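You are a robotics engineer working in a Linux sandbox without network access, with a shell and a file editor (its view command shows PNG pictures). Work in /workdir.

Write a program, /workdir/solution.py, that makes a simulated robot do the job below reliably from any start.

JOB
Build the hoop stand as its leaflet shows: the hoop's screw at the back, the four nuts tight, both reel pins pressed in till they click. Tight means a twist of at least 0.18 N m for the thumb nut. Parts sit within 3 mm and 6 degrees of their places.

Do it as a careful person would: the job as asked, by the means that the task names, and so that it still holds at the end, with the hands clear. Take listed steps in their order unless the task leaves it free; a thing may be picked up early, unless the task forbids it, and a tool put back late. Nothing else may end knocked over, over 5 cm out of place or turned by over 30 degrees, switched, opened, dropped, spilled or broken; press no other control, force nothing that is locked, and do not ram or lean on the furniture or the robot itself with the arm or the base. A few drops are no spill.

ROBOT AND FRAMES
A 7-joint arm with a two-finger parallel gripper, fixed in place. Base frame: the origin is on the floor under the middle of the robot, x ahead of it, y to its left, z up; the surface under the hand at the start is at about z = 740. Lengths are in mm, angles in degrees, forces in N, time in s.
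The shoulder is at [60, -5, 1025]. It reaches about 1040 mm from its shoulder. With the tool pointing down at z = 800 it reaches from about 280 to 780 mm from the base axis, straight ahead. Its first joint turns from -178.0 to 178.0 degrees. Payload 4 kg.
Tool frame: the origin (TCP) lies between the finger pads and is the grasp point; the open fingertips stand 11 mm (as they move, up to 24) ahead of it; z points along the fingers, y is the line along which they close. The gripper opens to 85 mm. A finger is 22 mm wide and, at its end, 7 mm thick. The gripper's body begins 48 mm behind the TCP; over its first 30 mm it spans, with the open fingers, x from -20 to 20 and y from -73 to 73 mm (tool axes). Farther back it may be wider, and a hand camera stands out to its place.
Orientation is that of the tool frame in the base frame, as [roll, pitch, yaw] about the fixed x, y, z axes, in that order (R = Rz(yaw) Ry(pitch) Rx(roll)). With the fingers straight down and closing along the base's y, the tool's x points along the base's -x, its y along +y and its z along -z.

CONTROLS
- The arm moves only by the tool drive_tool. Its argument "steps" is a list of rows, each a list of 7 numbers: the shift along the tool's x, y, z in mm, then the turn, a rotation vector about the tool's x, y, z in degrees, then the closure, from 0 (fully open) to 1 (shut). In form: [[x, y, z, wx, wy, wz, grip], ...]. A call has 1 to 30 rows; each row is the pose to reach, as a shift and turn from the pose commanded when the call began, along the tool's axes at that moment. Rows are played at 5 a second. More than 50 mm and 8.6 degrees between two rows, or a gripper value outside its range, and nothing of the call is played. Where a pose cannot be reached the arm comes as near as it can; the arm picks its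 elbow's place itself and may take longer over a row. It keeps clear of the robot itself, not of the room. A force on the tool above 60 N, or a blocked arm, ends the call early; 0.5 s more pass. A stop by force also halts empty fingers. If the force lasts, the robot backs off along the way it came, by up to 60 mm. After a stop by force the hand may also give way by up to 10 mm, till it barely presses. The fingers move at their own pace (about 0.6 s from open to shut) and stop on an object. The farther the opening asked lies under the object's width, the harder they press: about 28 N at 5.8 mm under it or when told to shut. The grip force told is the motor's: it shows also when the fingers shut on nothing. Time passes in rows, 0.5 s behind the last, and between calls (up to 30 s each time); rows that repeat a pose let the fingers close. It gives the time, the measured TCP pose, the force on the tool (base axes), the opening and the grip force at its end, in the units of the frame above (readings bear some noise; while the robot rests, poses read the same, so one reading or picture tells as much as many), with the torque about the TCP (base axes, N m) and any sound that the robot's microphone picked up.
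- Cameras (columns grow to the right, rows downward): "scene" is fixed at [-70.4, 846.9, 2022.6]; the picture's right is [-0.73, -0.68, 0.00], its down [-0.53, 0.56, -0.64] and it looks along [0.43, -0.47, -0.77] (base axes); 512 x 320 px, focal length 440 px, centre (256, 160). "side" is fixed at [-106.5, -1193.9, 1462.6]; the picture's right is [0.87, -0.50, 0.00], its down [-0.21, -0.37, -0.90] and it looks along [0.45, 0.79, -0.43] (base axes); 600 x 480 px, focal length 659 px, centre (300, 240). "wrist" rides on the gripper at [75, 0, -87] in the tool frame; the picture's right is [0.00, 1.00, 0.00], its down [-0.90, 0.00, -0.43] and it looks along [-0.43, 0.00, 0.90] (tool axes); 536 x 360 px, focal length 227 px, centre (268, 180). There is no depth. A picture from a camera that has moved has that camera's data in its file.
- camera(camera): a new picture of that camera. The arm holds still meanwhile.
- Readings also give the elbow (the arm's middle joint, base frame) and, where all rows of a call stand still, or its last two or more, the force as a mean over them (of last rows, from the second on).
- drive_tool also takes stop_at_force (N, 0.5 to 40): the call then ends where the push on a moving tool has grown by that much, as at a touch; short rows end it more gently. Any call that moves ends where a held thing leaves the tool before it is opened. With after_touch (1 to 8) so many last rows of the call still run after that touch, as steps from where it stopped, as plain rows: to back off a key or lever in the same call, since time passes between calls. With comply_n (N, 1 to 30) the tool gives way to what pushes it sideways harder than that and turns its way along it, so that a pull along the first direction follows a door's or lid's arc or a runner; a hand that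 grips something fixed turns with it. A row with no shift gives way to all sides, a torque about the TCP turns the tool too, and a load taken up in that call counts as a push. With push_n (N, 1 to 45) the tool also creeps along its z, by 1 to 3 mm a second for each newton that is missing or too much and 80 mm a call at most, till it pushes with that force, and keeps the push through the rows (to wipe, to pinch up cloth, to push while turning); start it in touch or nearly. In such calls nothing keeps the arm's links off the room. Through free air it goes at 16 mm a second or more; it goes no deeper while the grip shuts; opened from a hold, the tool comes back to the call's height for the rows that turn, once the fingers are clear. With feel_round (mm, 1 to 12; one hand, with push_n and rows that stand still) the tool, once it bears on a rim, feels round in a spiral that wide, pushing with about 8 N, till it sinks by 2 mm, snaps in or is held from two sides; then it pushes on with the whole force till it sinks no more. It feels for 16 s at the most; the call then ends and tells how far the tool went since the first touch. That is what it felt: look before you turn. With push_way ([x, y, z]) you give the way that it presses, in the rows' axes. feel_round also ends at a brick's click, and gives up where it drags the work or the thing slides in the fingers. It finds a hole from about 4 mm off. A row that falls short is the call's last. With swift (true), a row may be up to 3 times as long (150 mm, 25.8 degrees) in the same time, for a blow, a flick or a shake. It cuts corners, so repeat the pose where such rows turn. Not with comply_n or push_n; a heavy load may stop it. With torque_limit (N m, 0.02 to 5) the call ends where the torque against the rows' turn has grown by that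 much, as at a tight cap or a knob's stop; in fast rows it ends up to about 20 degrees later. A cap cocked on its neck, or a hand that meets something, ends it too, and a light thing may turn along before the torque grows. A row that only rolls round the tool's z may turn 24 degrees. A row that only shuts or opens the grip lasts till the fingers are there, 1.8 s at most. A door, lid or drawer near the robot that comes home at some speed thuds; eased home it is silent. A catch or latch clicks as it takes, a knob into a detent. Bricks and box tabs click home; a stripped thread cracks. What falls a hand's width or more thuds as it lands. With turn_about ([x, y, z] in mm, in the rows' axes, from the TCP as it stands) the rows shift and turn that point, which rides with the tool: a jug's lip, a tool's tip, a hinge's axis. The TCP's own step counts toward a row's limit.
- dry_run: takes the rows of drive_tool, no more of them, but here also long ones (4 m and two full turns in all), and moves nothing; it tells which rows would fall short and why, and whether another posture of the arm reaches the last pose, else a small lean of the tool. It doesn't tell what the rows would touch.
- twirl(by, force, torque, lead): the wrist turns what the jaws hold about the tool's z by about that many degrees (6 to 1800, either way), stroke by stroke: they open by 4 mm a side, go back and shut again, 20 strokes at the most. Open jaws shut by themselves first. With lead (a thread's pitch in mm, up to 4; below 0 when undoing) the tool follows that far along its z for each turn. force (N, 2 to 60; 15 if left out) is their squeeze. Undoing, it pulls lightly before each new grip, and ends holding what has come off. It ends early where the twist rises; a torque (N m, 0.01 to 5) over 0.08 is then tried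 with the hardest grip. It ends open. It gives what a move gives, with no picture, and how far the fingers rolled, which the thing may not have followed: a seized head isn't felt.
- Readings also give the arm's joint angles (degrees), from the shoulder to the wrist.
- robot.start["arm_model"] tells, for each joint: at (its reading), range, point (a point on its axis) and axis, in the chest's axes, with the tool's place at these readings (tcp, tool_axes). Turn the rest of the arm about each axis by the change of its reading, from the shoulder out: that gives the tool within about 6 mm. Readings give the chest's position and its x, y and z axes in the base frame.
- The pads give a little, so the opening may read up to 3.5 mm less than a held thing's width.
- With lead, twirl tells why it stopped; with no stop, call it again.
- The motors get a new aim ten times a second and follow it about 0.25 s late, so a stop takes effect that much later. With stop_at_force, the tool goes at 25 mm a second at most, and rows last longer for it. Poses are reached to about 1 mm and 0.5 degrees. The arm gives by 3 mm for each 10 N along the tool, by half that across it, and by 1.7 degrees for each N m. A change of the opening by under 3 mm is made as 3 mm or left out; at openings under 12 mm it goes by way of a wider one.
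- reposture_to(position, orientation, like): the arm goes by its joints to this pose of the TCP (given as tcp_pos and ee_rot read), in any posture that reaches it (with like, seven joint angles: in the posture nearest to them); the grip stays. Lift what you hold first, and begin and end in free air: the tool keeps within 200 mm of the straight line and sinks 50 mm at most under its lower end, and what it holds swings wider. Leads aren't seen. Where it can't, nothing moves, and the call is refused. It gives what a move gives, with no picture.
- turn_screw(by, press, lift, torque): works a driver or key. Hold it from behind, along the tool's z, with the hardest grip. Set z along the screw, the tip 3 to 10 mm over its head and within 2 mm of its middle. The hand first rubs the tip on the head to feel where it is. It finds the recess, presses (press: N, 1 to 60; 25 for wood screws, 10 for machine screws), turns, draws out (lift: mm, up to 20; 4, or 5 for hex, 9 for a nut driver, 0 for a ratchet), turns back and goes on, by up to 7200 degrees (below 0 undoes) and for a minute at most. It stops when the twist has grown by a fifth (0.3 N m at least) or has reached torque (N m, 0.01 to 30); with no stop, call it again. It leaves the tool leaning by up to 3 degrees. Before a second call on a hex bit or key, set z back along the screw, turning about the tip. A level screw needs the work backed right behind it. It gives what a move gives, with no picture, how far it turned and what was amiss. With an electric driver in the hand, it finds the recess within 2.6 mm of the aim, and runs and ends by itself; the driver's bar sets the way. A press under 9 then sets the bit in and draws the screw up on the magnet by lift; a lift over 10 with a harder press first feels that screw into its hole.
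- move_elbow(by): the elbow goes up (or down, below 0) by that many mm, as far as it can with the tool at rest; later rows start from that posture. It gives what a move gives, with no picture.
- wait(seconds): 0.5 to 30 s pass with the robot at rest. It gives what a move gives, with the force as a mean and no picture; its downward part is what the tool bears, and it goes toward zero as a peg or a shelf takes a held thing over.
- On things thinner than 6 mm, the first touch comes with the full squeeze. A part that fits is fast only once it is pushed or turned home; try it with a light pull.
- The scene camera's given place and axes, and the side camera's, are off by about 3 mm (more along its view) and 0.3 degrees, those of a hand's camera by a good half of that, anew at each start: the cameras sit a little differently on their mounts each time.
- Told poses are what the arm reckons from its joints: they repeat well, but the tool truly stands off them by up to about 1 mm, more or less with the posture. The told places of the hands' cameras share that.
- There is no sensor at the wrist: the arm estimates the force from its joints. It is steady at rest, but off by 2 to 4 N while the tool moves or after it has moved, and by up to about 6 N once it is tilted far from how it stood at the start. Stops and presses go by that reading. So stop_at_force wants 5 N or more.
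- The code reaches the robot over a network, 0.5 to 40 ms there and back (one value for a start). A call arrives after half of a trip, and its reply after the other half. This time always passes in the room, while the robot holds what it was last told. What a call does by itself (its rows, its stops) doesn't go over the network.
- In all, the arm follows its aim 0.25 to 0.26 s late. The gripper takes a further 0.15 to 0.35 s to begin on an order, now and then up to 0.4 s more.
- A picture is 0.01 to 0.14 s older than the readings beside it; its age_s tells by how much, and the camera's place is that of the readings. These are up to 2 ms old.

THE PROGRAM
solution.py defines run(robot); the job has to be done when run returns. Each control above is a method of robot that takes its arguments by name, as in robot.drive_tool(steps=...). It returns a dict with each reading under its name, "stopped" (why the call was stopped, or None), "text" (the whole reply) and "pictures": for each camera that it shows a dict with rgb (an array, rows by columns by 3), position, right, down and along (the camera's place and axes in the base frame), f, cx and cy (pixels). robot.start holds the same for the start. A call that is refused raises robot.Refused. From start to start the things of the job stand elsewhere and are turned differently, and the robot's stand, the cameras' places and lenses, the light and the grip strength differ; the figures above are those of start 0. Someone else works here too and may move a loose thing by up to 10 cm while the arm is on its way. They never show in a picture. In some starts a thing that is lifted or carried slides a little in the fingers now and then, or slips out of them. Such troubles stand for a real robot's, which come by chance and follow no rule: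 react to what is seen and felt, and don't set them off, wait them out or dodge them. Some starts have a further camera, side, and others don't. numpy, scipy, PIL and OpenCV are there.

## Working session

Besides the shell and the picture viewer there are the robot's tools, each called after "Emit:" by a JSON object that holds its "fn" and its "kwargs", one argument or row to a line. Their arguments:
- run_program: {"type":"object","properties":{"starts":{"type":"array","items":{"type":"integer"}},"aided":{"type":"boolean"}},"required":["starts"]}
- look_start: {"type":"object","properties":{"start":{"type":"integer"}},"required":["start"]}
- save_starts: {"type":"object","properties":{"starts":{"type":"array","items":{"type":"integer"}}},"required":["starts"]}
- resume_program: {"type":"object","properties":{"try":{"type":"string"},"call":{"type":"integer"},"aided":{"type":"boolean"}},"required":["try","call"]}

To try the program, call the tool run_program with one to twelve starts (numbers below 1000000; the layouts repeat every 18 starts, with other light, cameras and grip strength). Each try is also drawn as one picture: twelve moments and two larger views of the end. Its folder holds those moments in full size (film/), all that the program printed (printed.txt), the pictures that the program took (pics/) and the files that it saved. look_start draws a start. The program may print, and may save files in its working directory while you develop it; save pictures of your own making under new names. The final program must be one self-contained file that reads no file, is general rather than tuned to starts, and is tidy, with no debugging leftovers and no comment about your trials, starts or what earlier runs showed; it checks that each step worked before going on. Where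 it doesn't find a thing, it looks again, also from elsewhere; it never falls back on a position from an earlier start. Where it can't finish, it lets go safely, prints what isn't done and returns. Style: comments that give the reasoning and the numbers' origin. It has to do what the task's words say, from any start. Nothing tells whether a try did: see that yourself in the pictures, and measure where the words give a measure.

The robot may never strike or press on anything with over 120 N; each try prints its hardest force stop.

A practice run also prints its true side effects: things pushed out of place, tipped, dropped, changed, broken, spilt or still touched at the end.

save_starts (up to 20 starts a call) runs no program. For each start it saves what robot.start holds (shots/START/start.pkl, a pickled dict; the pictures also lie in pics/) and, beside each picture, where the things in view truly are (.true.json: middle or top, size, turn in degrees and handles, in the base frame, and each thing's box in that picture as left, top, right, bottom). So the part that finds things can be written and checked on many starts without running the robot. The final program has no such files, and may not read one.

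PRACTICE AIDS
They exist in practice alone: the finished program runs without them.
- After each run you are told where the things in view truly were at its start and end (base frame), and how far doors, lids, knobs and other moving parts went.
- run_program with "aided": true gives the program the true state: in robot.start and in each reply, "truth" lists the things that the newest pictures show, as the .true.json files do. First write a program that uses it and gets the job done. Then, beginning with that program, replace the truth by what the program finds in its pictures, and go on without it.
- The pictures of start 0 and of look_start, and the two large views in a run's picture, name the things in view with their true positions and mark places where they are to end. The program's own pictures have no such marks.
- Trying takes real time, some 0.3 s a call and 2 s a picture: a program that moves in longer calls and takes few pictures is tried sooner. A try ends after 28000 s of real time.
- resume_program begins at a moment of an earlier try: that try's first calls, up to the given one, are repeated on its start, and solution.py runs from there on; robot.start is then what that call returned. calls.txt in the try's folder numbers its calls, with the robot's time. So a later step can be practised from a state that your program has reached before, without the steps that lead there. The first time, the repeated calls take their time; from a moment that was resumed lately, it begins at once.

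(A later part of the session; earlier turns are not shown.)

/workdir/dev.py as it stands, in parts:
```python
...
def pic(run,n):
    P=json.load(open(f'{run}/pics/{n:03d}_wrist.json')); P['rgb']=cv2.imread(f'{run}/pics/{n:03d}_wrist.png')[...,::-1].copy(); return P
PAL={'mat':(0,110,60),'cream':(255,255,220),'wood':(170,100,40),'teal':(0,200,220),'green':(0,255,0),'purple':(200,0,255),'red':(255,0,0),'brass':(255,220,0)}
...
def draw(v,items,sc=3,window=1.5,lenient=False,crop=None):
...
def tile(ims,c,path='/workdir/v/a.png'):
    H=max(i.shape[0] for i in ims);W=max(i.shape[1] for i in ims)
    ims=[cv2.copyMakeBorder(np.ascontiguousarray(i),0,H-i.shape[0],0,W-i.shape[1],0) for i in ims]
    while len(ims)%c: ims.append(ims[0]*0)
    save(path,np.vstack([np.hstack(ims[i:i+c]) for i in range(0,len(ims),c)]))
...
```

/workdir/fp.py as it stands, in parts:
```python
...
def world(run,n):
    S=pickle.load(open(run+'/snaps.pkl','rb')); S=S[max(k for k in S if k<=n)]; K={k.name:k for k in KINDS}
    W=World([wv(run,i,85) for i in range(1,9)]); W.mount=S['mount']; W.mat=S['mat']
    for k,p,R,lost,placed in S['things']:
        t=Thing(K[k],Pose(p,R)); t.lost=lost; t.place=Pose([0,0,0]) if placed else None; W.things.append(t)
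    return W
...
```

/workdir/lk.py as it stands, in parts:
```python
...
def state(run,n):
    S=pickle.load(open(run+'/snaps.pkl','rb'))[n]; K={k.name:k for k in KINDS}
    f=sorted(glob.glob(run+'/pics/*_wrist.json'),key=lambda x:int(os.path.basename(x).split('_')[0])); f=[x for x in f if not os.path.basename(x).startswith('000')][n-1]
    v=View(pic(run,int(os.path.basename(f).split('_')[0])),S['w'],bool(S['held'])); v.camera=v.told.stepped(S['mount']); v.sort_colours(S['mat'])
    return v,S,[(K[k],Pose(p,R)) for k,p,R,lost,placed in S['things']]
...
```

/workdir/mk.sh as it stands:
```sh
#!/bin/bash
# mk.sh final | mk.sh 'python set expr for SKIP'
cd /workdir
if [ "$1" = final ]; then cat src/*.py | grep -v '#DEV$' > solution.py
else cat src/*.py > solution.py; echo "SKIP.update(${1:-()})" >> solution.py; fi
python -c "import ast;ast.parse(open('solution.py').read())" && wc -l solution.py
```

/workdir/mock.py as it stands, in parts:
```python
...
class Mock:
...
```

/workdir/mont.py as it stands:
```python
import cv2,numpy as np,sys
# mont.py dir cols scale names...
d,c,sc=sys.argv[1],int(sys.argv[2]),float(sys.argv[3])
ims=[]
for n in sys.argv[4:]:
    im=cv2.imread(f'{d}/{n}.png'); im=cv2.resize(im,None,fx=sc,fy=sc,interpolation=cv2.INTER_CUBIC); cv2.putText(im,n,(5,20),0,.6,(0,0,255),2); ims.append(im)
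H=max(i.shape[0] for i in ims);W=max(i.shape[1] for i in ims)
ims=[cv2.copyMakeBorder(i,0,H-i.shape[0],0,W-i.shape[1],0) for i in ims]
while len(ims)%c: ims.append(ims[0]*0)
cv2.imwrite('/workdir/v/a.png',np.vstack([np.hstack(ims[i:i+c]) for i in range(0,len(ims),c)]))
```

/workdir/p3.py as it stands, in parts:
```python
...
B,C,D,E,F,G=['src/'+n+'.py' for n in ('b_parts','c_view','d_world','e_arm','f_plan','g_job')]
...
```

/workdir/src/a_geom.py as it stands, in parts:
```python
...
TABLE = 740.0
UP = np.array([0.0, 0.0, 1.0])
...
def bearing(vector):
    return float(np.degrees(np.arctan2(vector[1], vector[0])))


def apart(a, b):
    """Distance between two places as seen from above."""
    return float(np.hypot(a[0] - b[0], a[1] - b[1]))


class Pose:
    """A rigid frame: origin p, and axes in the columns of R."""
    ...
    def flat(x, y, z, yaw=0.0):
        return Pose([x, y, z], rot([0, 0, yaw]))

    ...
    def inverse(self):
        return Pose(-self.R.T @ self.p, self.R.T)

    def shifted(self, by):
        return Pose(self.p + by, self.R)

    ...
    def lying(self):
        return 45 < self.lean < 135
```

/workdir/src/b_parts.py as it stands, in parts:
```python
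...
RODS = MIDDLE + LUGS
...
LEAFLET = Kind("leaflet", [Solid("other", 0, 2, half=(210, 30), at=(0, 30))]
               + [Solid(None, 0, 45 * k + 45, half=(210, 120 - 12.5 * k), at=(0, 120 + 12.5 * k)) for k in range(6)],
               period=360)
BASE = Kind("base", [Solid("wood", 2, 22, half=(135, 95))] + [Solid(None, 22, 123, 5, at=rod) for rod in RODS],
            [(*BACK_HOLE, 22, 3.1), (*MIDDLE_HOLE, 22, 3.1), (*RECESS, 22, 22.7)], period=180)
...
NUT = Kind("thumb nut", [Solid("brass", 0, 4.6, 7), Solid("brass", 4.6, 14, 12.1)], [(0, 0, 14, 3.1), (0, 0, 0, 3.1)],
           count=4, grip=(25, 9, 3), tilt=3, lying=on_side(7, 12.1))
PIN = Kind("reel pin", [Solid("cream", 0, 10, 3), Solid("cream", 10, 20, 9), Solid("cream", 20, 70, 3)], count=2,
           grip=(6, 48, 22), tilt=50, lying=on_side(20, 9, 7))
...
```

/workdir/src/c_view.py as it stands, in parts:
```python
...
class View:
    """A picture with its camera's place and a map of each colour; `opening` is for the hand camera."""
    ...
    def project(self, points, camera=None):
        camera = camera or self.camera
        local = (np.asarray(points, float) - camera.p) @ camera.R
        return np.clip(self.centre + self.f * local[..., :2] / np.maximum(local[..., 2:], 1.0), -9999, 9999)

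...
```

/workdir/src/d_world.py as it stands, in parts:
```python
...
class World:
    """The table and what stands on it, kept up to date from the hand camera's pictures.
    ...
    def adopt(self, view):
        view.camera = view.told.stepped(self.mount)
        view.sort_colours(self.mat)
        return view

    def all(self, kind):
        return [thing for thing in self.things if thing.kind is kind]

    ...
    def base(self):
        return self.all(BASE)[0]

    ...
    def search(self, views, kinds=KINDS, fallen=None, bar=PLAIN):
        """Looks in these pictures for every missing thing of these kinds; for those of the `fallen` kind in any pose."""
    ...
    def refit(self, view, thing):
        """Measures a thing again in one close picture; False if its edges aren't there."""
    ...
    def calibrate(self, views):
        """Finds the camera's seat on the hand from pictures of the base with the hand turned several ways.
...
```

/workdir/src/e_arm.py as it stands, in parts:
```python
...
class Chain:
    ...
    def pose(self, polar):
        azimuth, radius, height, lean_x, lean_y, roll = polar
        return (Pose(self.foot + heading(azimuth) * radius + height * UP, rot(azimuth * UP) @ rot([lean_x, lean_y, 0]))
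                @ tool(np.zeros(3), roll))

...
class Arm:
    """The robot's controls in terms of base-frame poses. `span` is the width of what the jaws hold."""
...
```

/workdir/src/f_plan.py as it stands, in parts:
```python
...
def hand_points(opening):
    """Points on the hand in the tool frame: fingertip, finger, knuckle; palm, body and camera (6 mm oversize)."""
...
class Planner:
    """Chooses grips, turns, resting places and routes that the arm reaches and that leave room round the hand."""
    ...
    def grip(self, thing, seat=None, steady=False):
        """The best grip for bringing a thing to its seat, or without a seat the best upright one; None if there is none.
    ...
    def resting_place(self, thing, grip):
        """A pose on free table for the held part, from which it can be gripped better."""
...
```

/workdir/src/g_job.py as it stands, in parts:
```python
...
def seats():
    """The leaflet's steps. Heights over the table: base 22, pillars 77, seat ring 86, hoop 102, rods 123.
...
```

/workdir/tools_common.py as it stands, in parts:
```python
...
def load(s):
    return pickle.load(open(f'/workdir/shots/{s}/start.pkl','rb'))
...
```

View /workdir/v/a.png

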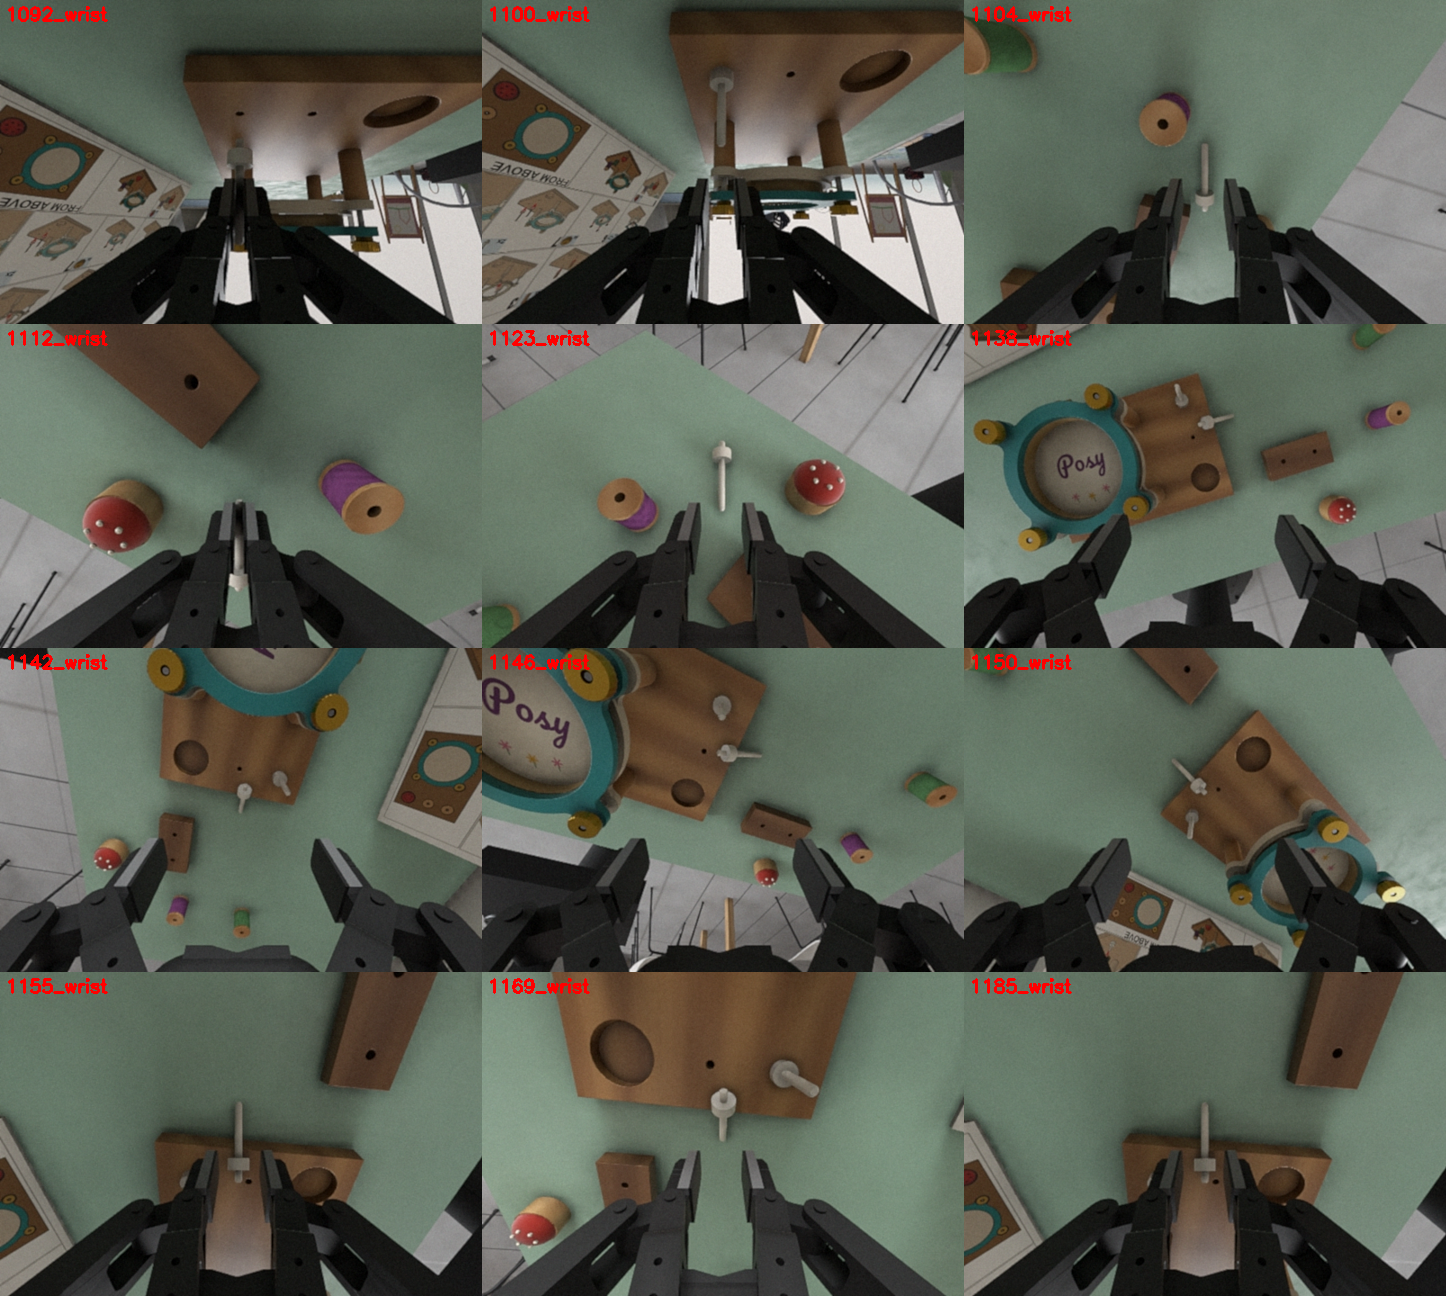

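```bash
cd /workdir; ./mk.sh >/dev/null; cat lk.py | head -40; cat > f258.py <<'E'
from fp import *
import mock
LOG[0]=None
run='runs/033_start258'
def V(n,w=85): return View(pic(run,n),w,False)
ns=sorted(int(os.path.basename(f).split('_')[0]) for f in glob.glob(run+'/pics/*_wrist.json'))[1:]
vs=[V(n) for n in ns[:12]]
W=World(vs[:8]); W.search(vs[:8],[BASE,LEAFLET]); W.calibrate([W.adopt(v) for v in vs[8:]]); W.search([W.adopt(v) for v in vs])
S=seats()
for s in S[:12]:
    t=[t for t in W.all(s.kind) if t.place is None][0]; t.place=s.pose if s.kind is not NUT else s.pose.shifted(-6*UP); t.pose=W.base.pose@t.place
close=[W.adopt(V(n)) for n in (1138,1142,1146,1150)]
W.refit(close[1],W.base)
pin=[t for t in W.all(PIN) if t.place is None][0]; pin.lost=True; pin.pose=Pose([565,-150,0])
W.search(close,fallen=PIN)
print(pin.lost,fmt(pin.pose),fmt(pin.middle))
pickle.dump([(t.kind.name,t.pose.p,t.pose.R,t.place is not None) for t in W.things]+[(W.corner,W.size,W.table)],open('v/w258.pkl','wb'))
r=mock.Mock(6); P=Planner(Arm(r),W); g=P.grip(pin,S[12]); print(g.pose.p,g.tilt,g.width,g.opening,g.crowding,g.slant,fmt(g.hold.p),g.hold.R.round(2))
print(P.resting_place(pin,g))
rest=PIN.lying@Pose.flat(0,0,0,-bearing(-g.hold.R[2])); tp=Pose.flat(500,-250,TABLE,0)@rest@g.hold.inverse(); print(fmt(tp),180-tp.lean,tp(hand_points(round(g.width+12)))[:,2].min())
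E
OMP_NUM_THREADS=1 python f258.py
```

```text
# lk.py run n n n : pictures with model overlay
import sys
from dev import *
def state(run,n):
    S=pickle.load(open(run+'/snaps.pkl','rb'))[n]; K={k.name:k for k in KINDS}
    f=sorted(glob.glob(run+'/pics/*_wrist.json'),key=lambda x:int(os.path.basename(x).split('_')[0])); f=[x for x in f if not os.path.basename(x).startswith('000')][n-1]
    v=View(pic(run,int(os.path.basename(f).split('_')[0])),S['w'],bool(S['held'])); v.camera=v.told.stepped(S['mount']); v.sort_colours(S['mat'])
    return v,S,[(K[k],Pose(p,R)) for k,p,R,lost,placed in S['things']]
if __name__=='__main__':
    ims=[]
    for a in sys.argv[1:]:
        if not a.isdigit(): run=glob.glob('runs/'+a)[0]; continue
        v,S,T=state(run,int(a)); T=[(k,p) for k,p in T if k is not LEAFLET and np.linalg.norm(p.p-v.camera.p)<330]
        im=draw(v,T,sc=1.5,lenient=True); cv2.putText(im,a,(5,20),0,.7,(255,255,0),2); ims.append(im)
    tile(ims,2)
False <582.7 -161.9 782.0 y166.6 l125.7> [585.13 -190.26 761.52]
[ 586.05 -200.77  768.95] 0 6 26 0.885507603129992 125.7169996693214 [-38.97 -0.00 -13.01] [[-0.29 -0.51  0.81]
 [ 0.87 -0.5   0.  ]
 [ 0.4   0.71  0.58]]
None
<479.4 -250.0 758.8 y180.0 l151.3> 28.716999669321325 731.6245161643068
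```

```bash
cd /workdir; python - <<'E'
import glob,os,json,numpy as np
for st,lo,hi in ((261,440,760),(267,40,520)):
    run=f'runs/033_start{st}'; out=[]
    for n in sorted(int(os.path.basename(f).split('_')[0]) for f in glob.glob(run+'/pics/*_wrist.json')):
        if lo<=n<=hi:
            j=json.load(open(f'{run}/pics/{n:03d}_wrist.json')); out.append('%d:%s'%(n,','.join(str(round(v)) for v in j['position'])))
    print(st,' '.join(out))
E
```

```text
261 440:257,394,1180 443:446,213,1181 446:492,-87,1179 450:365,-318,1181 454:588,-462,1201 458:754,-102,1200 461:692,304,1200 464:424,599,1201 468:416,254,921 476:557,249,998 489:554,248,1050 493:556,250,1037 539:333,210,1031 544:445,239,1000 548:398,68,1031 553:256,394,1181 556:447,214,1181 559:492,-86,1180 562:364,-318,1180 566:586,-462,1199 570:752,-102,1200 574:689,303,1203 577:423,598,1200 581:417,293,921 590:683,233,997 593:680,234,998 651:680,235,1050 655:682,234,1037 700:334,211,1031 704:444,240,1001 709:397,69,1030 715:255,395,1181 718:448,212,1179 721:492,-86,1180 724:366,-319,1180 728:586,-462,1200 732:754,-103,1200 735:691,302,1202 738:424,598,1199 742:197,315,1032 747:279,397,1000 751:322,225,1031 755:431,503,1081 758:374,558,1030
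267 43:605,167,1030 47:604,164,1000 52:605,165,1031 60:423,631,952 69:741,162,1028 84:738,163,980 91:486,631,951 99:601,284,1029 118:599,286,983 124:568,609,968 132:429,609,929 142:441,650,951 153:718,300,1030 156:716,301,1030 215:716,302,1031 312:501,353,912 320:497,357,951 328:715,308,1028 331:713,310,1029 383:712,310,1030 493:497,360,910 509:496,358,951 516:714,307,1029 519:713,308,1029
```

```bash
cd /workdir; python mont.py runs/033_start267/pics 3 0.9 124_wrist 132_wrist 142_wrist 153_wrist 156_wrist 215_wrist 312_wrist 320_wrist 331_wrist 383_wrist 493_wrist 519_wrist; ls runs/033_start267/pics | grep png | sed 's/_wrist.png//' | sort -n | awk '$1>500 && $1<760' | tr '\n' ' '
```

```text
509 516 519 576 619 625 634 642 649 657 663 671 674 678 683 688 695 701 708 716 722 725 728 731 736 741 749 758 
```

View /workdir/v/a.png

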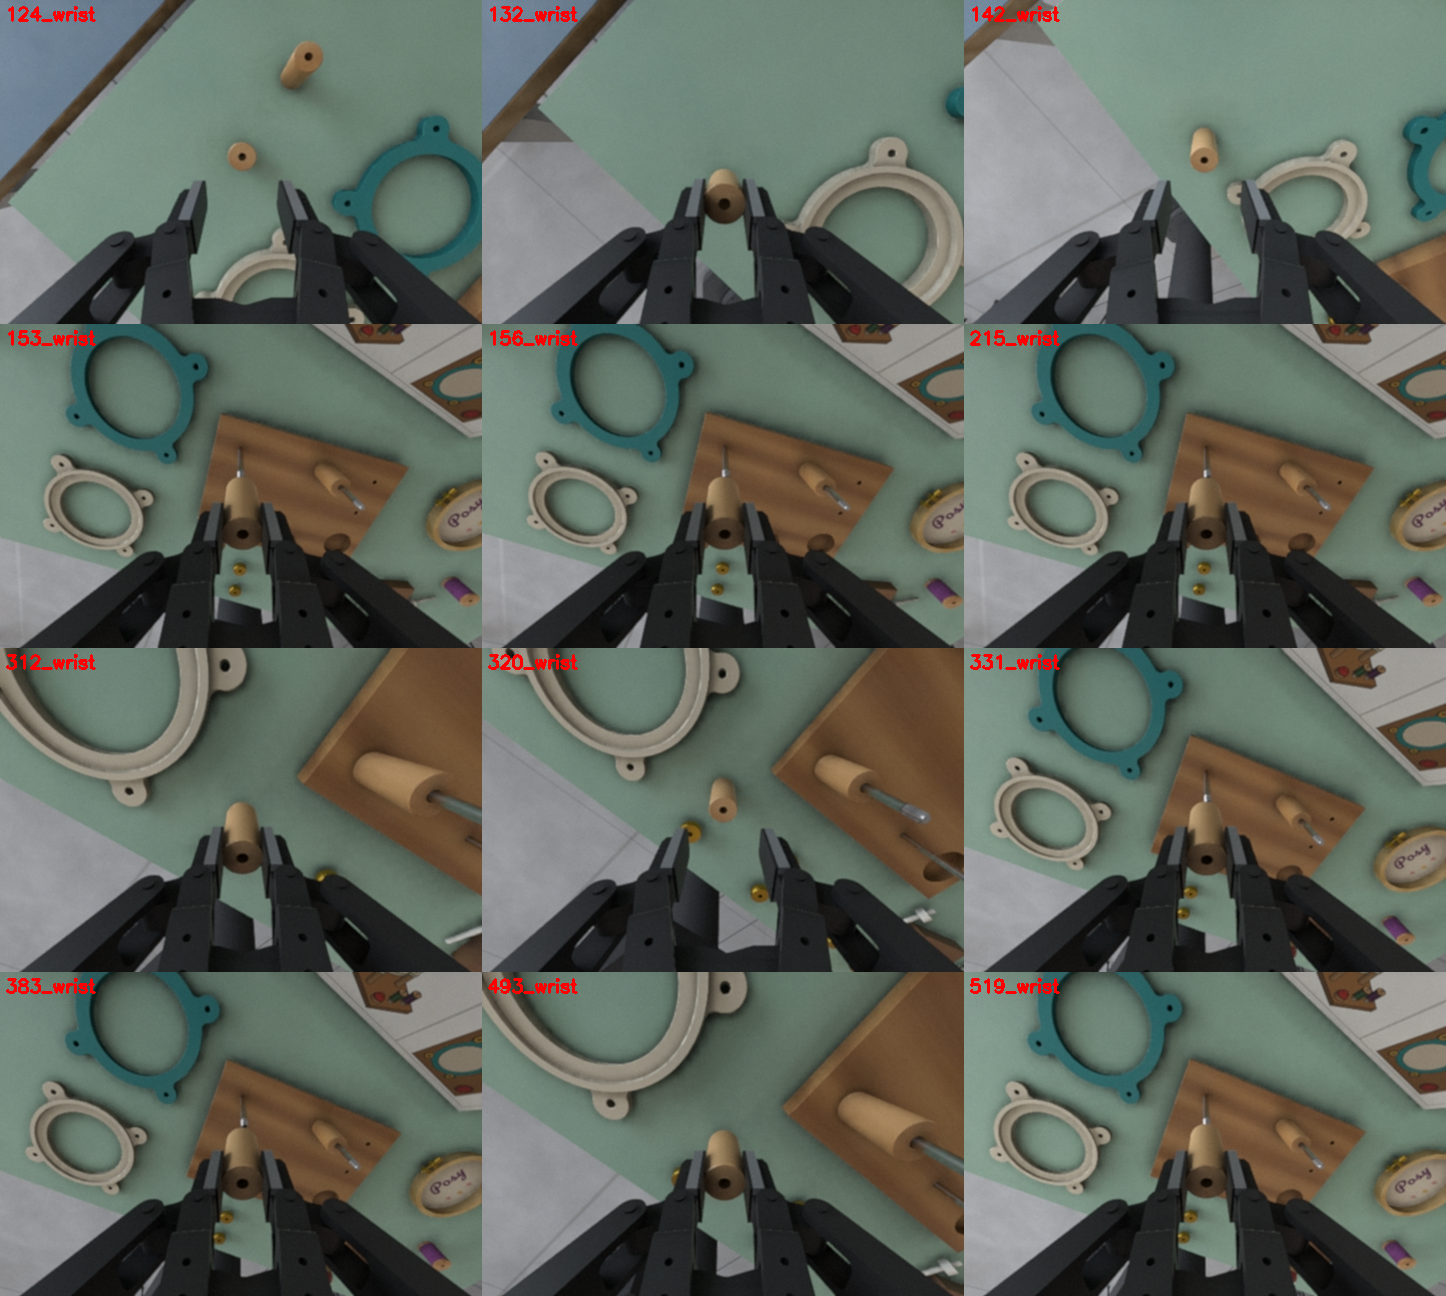

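```bash
cd /workdir; grep -n "def draw" -A25 dev.py | head -60; cat > f267.py <<'E'
from fp import *
import mock
run='runs/033_start267'
def V(n,w=85,h=False): return View(pic(run,n),w,h)
ns=sorted(int(os.path.basename(f).split('_')[0]) for f in glob.glob(run+'/pics/*_wrist.json'))[1:]
vs=[V(n) for n in ns[:12]]
LOG[0]=None
W=World(vs[:8]); W.search(vs[:8],[BASE,LEAFLET]); W.calibrate([W.adopt(v) for v in vs[8:]]); print(fmt(W.base.pose),fmt(W.mount))
ims=[]
for n in [n for n in ns[12:] if n<700]:
    v=W.adopt(V(n,23,True))
    if apart(W.base.middle,v.camera.p)>250: continue
    LOG[0]=sys.stdout; print(n,end=' '); W.refit(v,W.base); print('      ',fmt(W.base.pose),fmt(W.base.pose(np.r_[RODS[2],0])))
    if n in (153,215,383,576):
        im=draw(v,[(BASE,W.base.pose)],sc=3,lenient=False)
        for z in (22,123): 
            for r in RODS:
                p=(v.project(W.base.pose(np.r_[r,z]))+.5)*3; cv2.drawMarker(im,(int(p[0]),int(p[1])),(0,0,255),cv2.MARKER_CROSS,14,1)
        ims.append(im[230:850,600:1400])
tile(ims,2)
E
OMP_NUM_THREADS=1 python f267.py
```

```text
13:def draw(v,items,sc=3,window=1.5,lenient=False,crop=None):
14-    im=cv2.resize(np.clip(v.rgb*(.6+.6*v.clear[...,None]),0,255).astype(np.uint8),None,fx=sc,fy=sc,interpolation=cv2.INTER_CUBIC)
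15-    for kind,pose in items:
16-        pts,n,px,f=find_edges(v,v.camera,kind,pose,window,lenient)
17-        if not len(pts): continue
18-        for a,b,ok in zip(v.project(pose(pts)),px,f):
19-            good=ok and np.linalg.norm(a-b)<.8
20-            cv2.circle(im,tuple(np.round(((a+.5)*sc-.5)*16).astype(int).tolist()),16,(0,255,0) if good else (255,0,0),-1,cv2.LINE_AA,4)
21-    if crop:
22-        c=v.project(items[0][1](items[0][0].middle))*sc; im=cv2.getRectSubPix(im,(crop,crop),tuple(map(float,c)))
23-    return im
24-def tile(ims,c,path='/workdir/v/a.png'):
25-    H=max(i.shape[0] for i in ims);W=max(i.shape[1] for i in ims)
26-    ims=[cv2.copyMakeBorder(np.ascontiguousarray(i),0,H-i.shape[0],0,W-i.shape[1],0) for i in ims]
27-    while len(ims)%c: ims.append(ims[0]*0)
28-    save(path,np.vstack([np.hstack(ims[i:i+c]) for i in range(0,len(ims),c)]))
29-SURVEYS={int(d.split('start')[1])%18:d for d in sorted(glob.glob('/workdir/runs/02[12]_start*')) if os.path.exists(d+'/c3.pkl')}
30-def survey(l): return [lp(f'{SURVEYS[l]}/{n}.pkl')['P'] for n in [f's{i}' for i in range(8)]+[f'c{i}' for i in range(4)] if os.path.exists(f'{SURVEYS[l]}/{n}.pkl')]
<603.1 163.9 740.0 y-82.3 l0.0> [-0.71 1.76 2.15 -0.01 0.20 0.01]
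69 0   refit base 0.60 162 [-0.49 0.02 0.00] -0.08
       <602.6 164.0 740.0 y-82.3 l0.0> [648.69 271.06 740.00]
84 0   refit base 0.87 200 [0.18 -0.18 0.00] 0.14
       <602.7 163.8 740.0 y-82.2 l0.0> [648.60 271.00 740.00]
99 0   refit base 0.91 260 [-0.21 0.74 0.00] -0.19
       <602.5 164.5 740.0 y-82.4 l0.0> [648.75 271.58 740.00]
118 0   refit base 0.86 211 [0.34 -0.39 0.00] 0.02
       <602.9 164.1 740.0 y-82.4 l0.0> [649.05 271.20 740.00]
153 0   refit base 0.76 176 [-2.15 0.24 0.00] 0.44
       <600.7 164.4 740.0 y-81.9 l0.0> [646.09 271.79 740.00]
156 0   refit base 0.75 174 [0.10 -0.22 0.00] -0.04
       <600.8 164.1 740.0 y-82.0 l0.0> [646.26 271.54 740.00]
215 0   refit base 0.79 182 [-0.25 0.19 0.00] 0.04
       <600.6 164.3 740.0 y-81.9 l0.0> [645.94 271.76 740.00]
312 0   refit base 0.99 83 [2.76 -1.48 0.00] -0.23
       <603.3 162.8 740.0 y-82.2 l0.0> [649.14 270.10 740.00]
320 0   refit base 0.81 112 [-0.05 0.32 0.00] 0.01
       <603.3 163.2 740.0 y-82.1 l0.0> [649.06 270.43 740.00]
328 0   refit base 0.79 179 [-2.63 0.86 0.00] 0.29
       <600.7 164.0 740.0 y-81.9 l0.0> [645.89 271.52 740.00]
331 0   refit base 0.78 174 [0.17 0.21 0.00] -0.08
       <600.8 164.2 740.0 y-81.9 l0.0> [646.21 271.67 740.00]
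383 0   refit base 0.75 165 [-0.00 0.10 0.00] -0.17
       <600.8 164.3 740.0 y-82.1 l0.0> [646.53 271.63 740.00]
493 0   refit base 0.94 102 [2.79 -1.31 0.00] -0.09
       <603.6 163.0 740.0 y-82.2 l0.0> [649.49 270.25 740.00]
509 0   refit base 0.85 120 [-0.43 0.44 0.00] -0.02
       <603.2 163.5 740.0 y-82.2 l0.0> [649.09 270.67 740.00]
516 0   refit base 0.76 173 [-2.14 0.64 0.00] 0.34
       <601.0 164.1 740.0 y-81.9 l0.0> [646.32 271.57 740.00]
519 0   refit base 0.76 172 [-0.28 0.06 0.00] -0.04
       <600.8 164.2 740.0 y-81.9 l0.0> [646.11 271.60 740.00]
576 0   refit base 0.80 183 [0.14 0.33 0.00] -0.05
       <600.9 164.5 740.0 y-82.0 l0.0> [646.35 271.89 740.00]
619 0   refit base 0.71 148 [1.81 0.09 0.00] -0.33
       <602.7 164.6 740.0 y-82.3 l0.0> [648.79 271.72 740.00]
649 0   refit base 0.86 207 [0.46 -0.23 0.00] 0.05
       <603.2 164.3 740.0 y-82.3 l0.0> [649.15 271.53 740.00]
657 0   refit base 0.86 200 [0.29 -0.15 0.00] -0.02
       <603.5 164.2 740.0 y-82.3 l0.0> [649.48 271.36 740.00]
695 0   refit base 0.61 179 [-0.72 0.19 0.00] 0.07
       <602.8 164.4 740.0 y-82.2 l0.0> [648.64 271.60 740.00]
```

View /workdir/v/a.png

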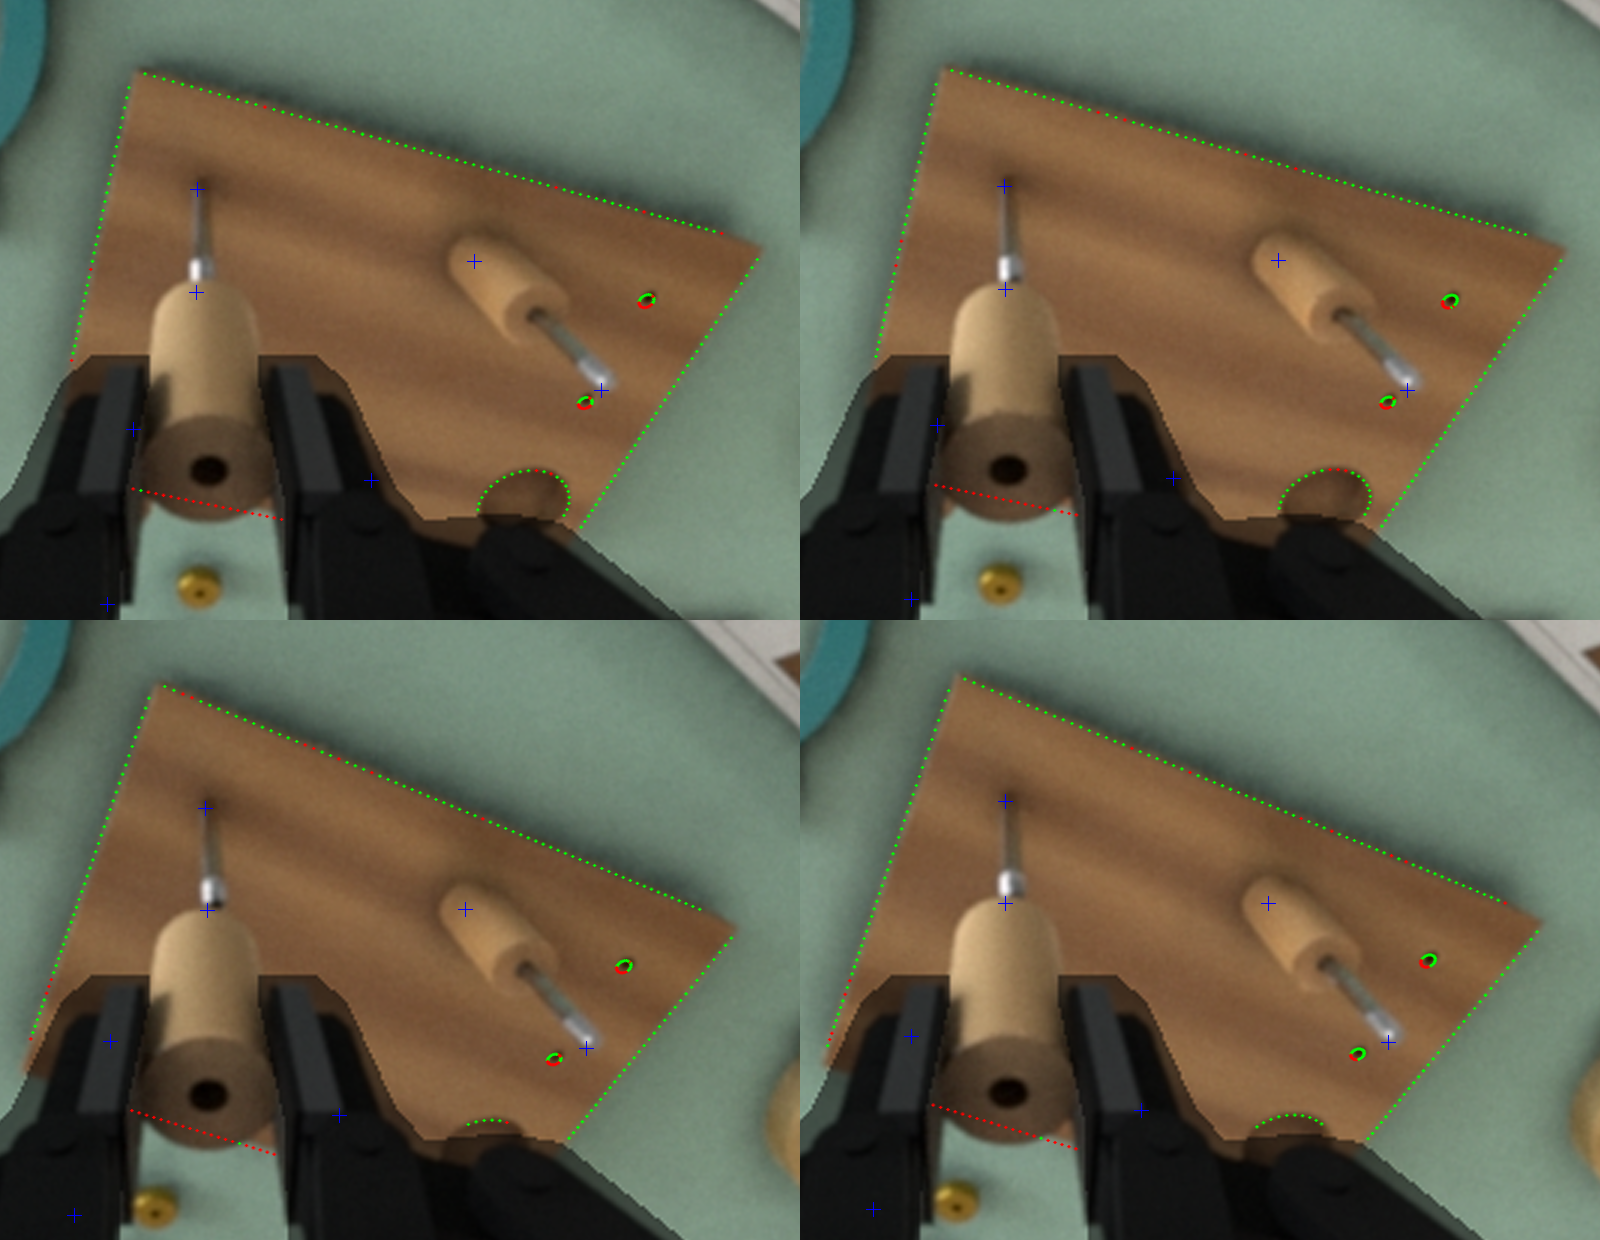

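```bash
cd /workdir; python - <<'E'
import glob,os,json,numpy as np
for st,lo,hi in ((261,330,445),):
    run=f'runs/033_start{st}'; out=[]
    for n in sorted(int(os.path.basename(f).split('_')[0]) for f in glob.glob(run+'/pics/*_wrist.json')):
        if lo<=n<=hi:
            j=json.load(open(f'{run}/pics/{n:03d}_wrist.json')); out.append('%d:%s'%(n,','.join(str(round(v)) for v in j['position'])))
    print(st,' '.join(out))
E
sed -n 385,420p runs/033_start261/calls.txt | tr '\n' ';'; ls runs/033_start261/film
```

```text
261 331:256,394,1180 334:447,213,1181 337:491,-86,1181 340:364,-318,1181 344:586,-463,1201 349:753,-101,1201 352:691,303,1201 355:423,598,1199 359:456,27,919 367:688,113,997 376:686,116,1046 380:687,113,1038 427:333,209,1031 431:444,239,1000 435:398,68,1030 440:257,394,1180 443:446,213,1181
385 592.6 s wait;386 592.6 s camera;387 597.2 s drive_tool;388 598.1 s drive_tool;389 599.2 s wait;390 599.2 s camera;391 601.3 s drive_tool;392 605.9 s drive_tool;393 606.8 s drive_tool;394 607.9 s wait;395 607.9 s camera;396 610.4 s drive_tool;397 611.4 s wait;398 611.5 s camera;399 613.6 s drive_tool;400 614.6 s wait;401 614.6 s camera;402 616.4 s drive_tool;403 617.4 s wait;404 617.5 s camera;405 618.3 s move_elbow;406 621.2 s drive_tool;407 622.2 s wait;408 622.3 s camera;409 623.4 s move_elbow;410 626.6 s drive_tool;411 627.7 s wait;412 627.7 s camera;413 630.4 s drive_tool;414 631.4 s wait;415 631.5 s camera;416 634.8 s drive_tool;417 635.8 s wait;418 635.8 s camera;419 639.8 s drive_tool;420 643.1 s drive_tool;00_0s.png
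01_46s.png
02_92s.png
03_150s.png
04_210s.png
05_287s.png
06_400s.png
07_555s.png
08_726s.png
09_896s.png
10_1047s.png
11_1178s.png
```

View /workdir/runs/033_start261/film.png

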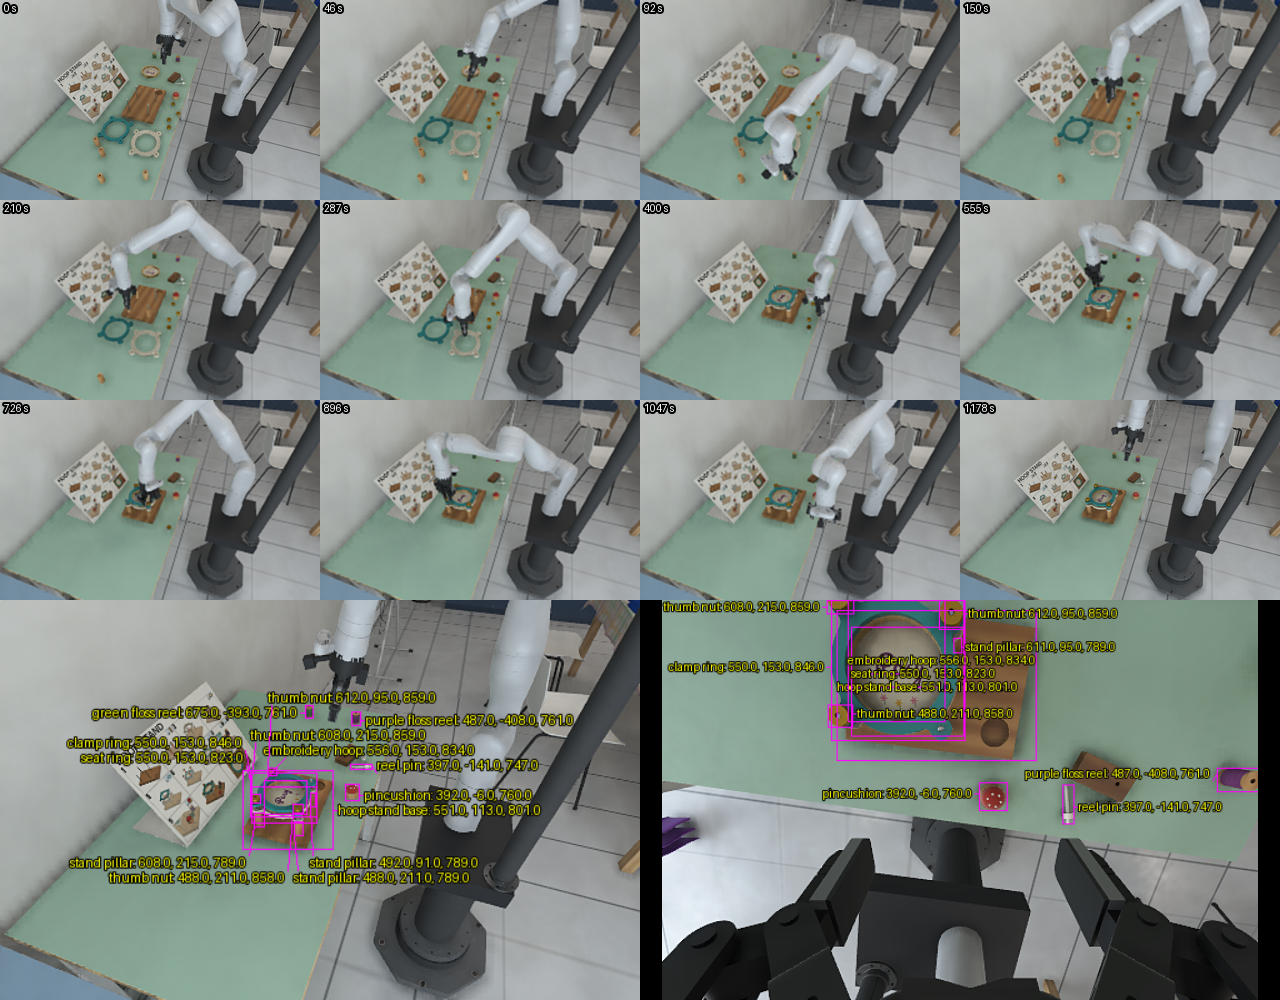

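```bash
cd /workdir; python - <<'E'
import glob,os,json,numpy as np
for st,lo,hi in ((261,270,335),):
    run=f'runs/033_start{st}'; out=[]
    for n in sorted(int(os.path.basename(f).split('_')[0]) for f in glob.glob(run+'/pics/*_wrist.json')):
        if lo<=n<=hi:
            j=json.load(open(f'{run}/pics/{n:03d}_wrist.json')); out.append('%d:%s'%(n,','.join(str(round(v)) for v in j['position'])))
    print(st,' '.join(out))
E
sed -n 270,305p runs/033_start261/calls.txt | tr '\n' ';'; echo; cat slips.py; python slips.py 2>&1 | tail -n 50 | cut -c1-200
```

```text
261 272:553,152,1031 276:553,153,1001 281:553,152,1031 286:691,422,920 295:608,236,998 303:608,235,1031 307:408,165,920 317:332,210,1030 321:445,239,1001 325:397,69,1030 331:256,394,1180 334:447,213,1181
270 394.6 s camera;271 395.6 s drive_tool;272 398.5 s drive_tool;273 400.1 s drive_tool;274 401.6 s drive_tool;275 403.2 s drive_tool;276 404.0 s move_elbow;277 407.6 s drive_tool;278 408.6 s wait;279 408.6 s camera;280 410.4 s move_elbow;281 413.3 s drive_tool;282 414.3 s wait;283 414.4 s camera;284 418.9 s drive_tool;285 419.8 s drive_tool;286 420.9 s wait;287 420.9 s camera;288 422.9 s drive_tool;289 427.4 s drive_tool;290 428.4 s drive_tool;291 429.4 s wait;292 429.4 s camera;293 431.9 s drive_tool;294 433.0 s wait;295 433.0 s camera;296 435.1 s drive_tool;297 436.1 s wait;298 436.2 s camera;299 438.0 s drive_tool;300 439.1 s wait;301 439.1 s camera;302 439.9 s move_elbow;303 442.1 s drive_tool;304 443.1 s wait;305 443.1 s camera;
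import glob,re,pickle,numpy as np
for run in sorted(glob.glob('runs/024_*')+glob.glob('runs/028_*')+glob.glob('runs/029_*')+glob.glob('runs/030_*')):
    L=open(run+'/log.txt').read().split('\n'); base=None
    for i,l in enumerate(L):
        w=l.split()
        if len(w)<3: continue
        if w[1]=='calibrate': base=np.array([float(x) for x in l[l.index('<')+1:].split()[:2]])
        if w[1]=='grip': g=l; kind=l.split('grip ')[1].split(' <')[0]; p0=np.array([float(x) for x in l[l.index('<')+1:].split()[:2]]); tilt=l.split('tilt ')[1].split()[0]
        if 'slipped out' in l:
            c=[x for x in L[max(i-3,0):i] if ' . ' in x][-1]; p=np.array([float(x) for x in re.findall(r'-?[\d.]+',c[c.index('['):])[:3]]) if '{' not in c else np.array([float(x) for x in re.findall(r'-?[\d.]+',c[c.index('} [')+2:])[:3]])
            f=[x for x in L[i:] if 'found '+kind in x and not x.endswith('None')]
            print(run[-3:],'%-12s'%kind,'tilt',tilt,'carried %3.0f'%np.linalg.norm(p[:2]-p0),'h %3.0f'%(p[2]-740),'to base %3.0f'%np.linalg.norm(p[:2]-base),'->',f[0][f[0].index('<'):] if f else None)
215 reel pin     tilt 0 carried 166 h  87 to base 385 -> <632.1 32.6 751.4 y118.5 l97.0>
218 reel pin     tilt 0 carried  82 h 187 to base 157 -> <621.8 -74.6 751.4 y141.2 l97.0>
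222 reel pin     tilt 50 carried  50 h  84 to base 437 -> <357.7 -490.5 751.4 y38.1 l97.0>
223 thumb nut    tilt 0 carried   1 h 148 to base 201 -> <444.4 94.4 740.0 y0.0 l0.0>
229 clamp ring   tilt 0 carried  67 h 165 to base 348 -> <638.0 378.1 740.0 y18.8 l0.0>
234 clamp ring   tilt 20 carried  67 h 127 to base 475 -> <705.6 462.8 740.0 y38.4 l0.0>
234 clamp ring   tilt 20 carried 411 h 159 to base 106 -> <639.9 -34.2 740.0 y34.2 l0.0>
235 green reel   tilt 20 carried 204 h 122 to base 285 -> <682.0 -348.4 740.0 y0.0 l0.0>
237 green reel   tilt 20 carried   4 h 123 to base 443 -> <587.9 -471.2 756.0 y121.3 l90.0>
240 thumb nut    tilt 0 carried   1 h 147 to base 202 -> <403.1 -44.8 752.1 y73.5 l90.0>
241 thumb nut    tilt 0 carried   1 h 159 to base 221 -> <341.8 90.4 740.0 y0.0 l0.0>
249 seat ring    tilt 0 carried  64 h 168 to base 363 -> <427.7 447.5 740.0 y78.9 l0.0>
249 clamp ring   tilt 0 carried  66 h  85 to base 202 -> <658.1 416.1 740.0 y-0.7 l0.0>
249 thumb nut    tilt 0 carried  90 h 159 to base 158 -> <399.4 183.3 740.0 y0.0 l0.0>
251 seat ring    tilt 0 carried  65 h 149 to base 225 -> <184.9 574.9 740.0 y44.4 l0.0>
251 thumb nut    tilt 0 carried   0 h 168 to base 163 -> <377.0 291.6 740.0 y0.0 l0.0>
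251 reel pin     tilt 50 carried 159 h  75 to base 122 -> <585.3 298.9 751.4 y-24.1 l97.0>
251 green reel   tilt 10 carried 257 h 142 to base 149 -> <597.7 451.2 756.0 y89.9 l90.0>
251 pincushion   tilt -10 carried   2 h 117 to base 344 -> <756.7 373.4 762.0 y-23.7 l90.0>
254 pillar       tilt 0 carried 180 h 132 to base 214 -> <366.6 547.2 752.0 y60.5 l90.0>
254 pillar       tilt 10 carried 521 h 199 to base  54 -> <366.6 547.2 752.0 y60.5 l90.0>
```

```bash
cd /workdir; cat > gz.py <<'E'
# base refits during the pillar stage: error of the rod's place against the camera's overhang
from fp import *
import re
LOG[0]=None
def test(run):
    S=pickle.load(open(run+'/snaps.pkl','rb')); ks=[k for k in sorted(S) if S[k]['held']]
    W=world(run,13); B=W.base.pose; out=[]
    for k in ks:
        if S[k]['held']!='pillar': break
        v,s,T=state(run,k)
        if apart(W.base.middle,v.camera.p)>200 or v.camera.p[2]<990: continue
        W.base.pose=B; W.refit(v,W.base); tip=s['tcp'][0]; loc=B.inverse()(tip*[1,1,0]+[0,0,TABLE])
        e=B.inverse()(v.camera.p); d=B.inverse()(W.base.pose(loc))-loc
        out.append((max(abs(e[0])-135,abs(e[1])-95),np.hypot(*d[:2]),run[-3:],k))
    return out
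R=[]
for run in sorted(glob.glob('runs/030_*'))+sorted(glob.glob('runs/032_*'))+sorted(glob.glob('runs/031_*')): R+=test(run)
R.sort(); a=np.array([r[:2] for r in R])
for lo,hi in ((-200,-30),(-30,0),(0,10),(10,20),(20,30),(30,45),(45,200)):
    m=(a[:,0]>=lo)&(a[:,0]<hi)
    if m.any(): print(lo,hi,m.sum(),'mean %.2f max %.2f'%(a[m,1].mean(),a[m,1].max()))
print([(round(r[0]),round(r[1],1),r[2],r[3]) for r in sorted(R,key=lambda r:-r[1])[:10]])
E
OMP_NUM_THREADS=1 timeout 550 python gz.py
```

```text
-200 -30 50 mean 0.43 max 1.93
-30 0 22 mean 0.60 max 1.52
10 20 9 mean 0.92 max 1.76
20 30 4 mean 0.89 max 1.36
30 45 65 mean 0.56 max 2.90
45 200 1 mean 0.10 max 0.10
[(39, np.float64(2.9), '301', 20), (38, np.float64(2.9), '309', 25), (38, np.float64(2.0), '322', 46), (-85, np.float64(1.9), '246', 30), (19, np.float64(1.8), '319', 22), (20, np.float64(1.6), '246', 15), (-87, np.float64(1.5), '246', 29), (-20, np.float64(1.5), '322', 42), (-18, np.float64(1.5), '322', 43), (32, np.float64(1.4), '311', 29)]
```

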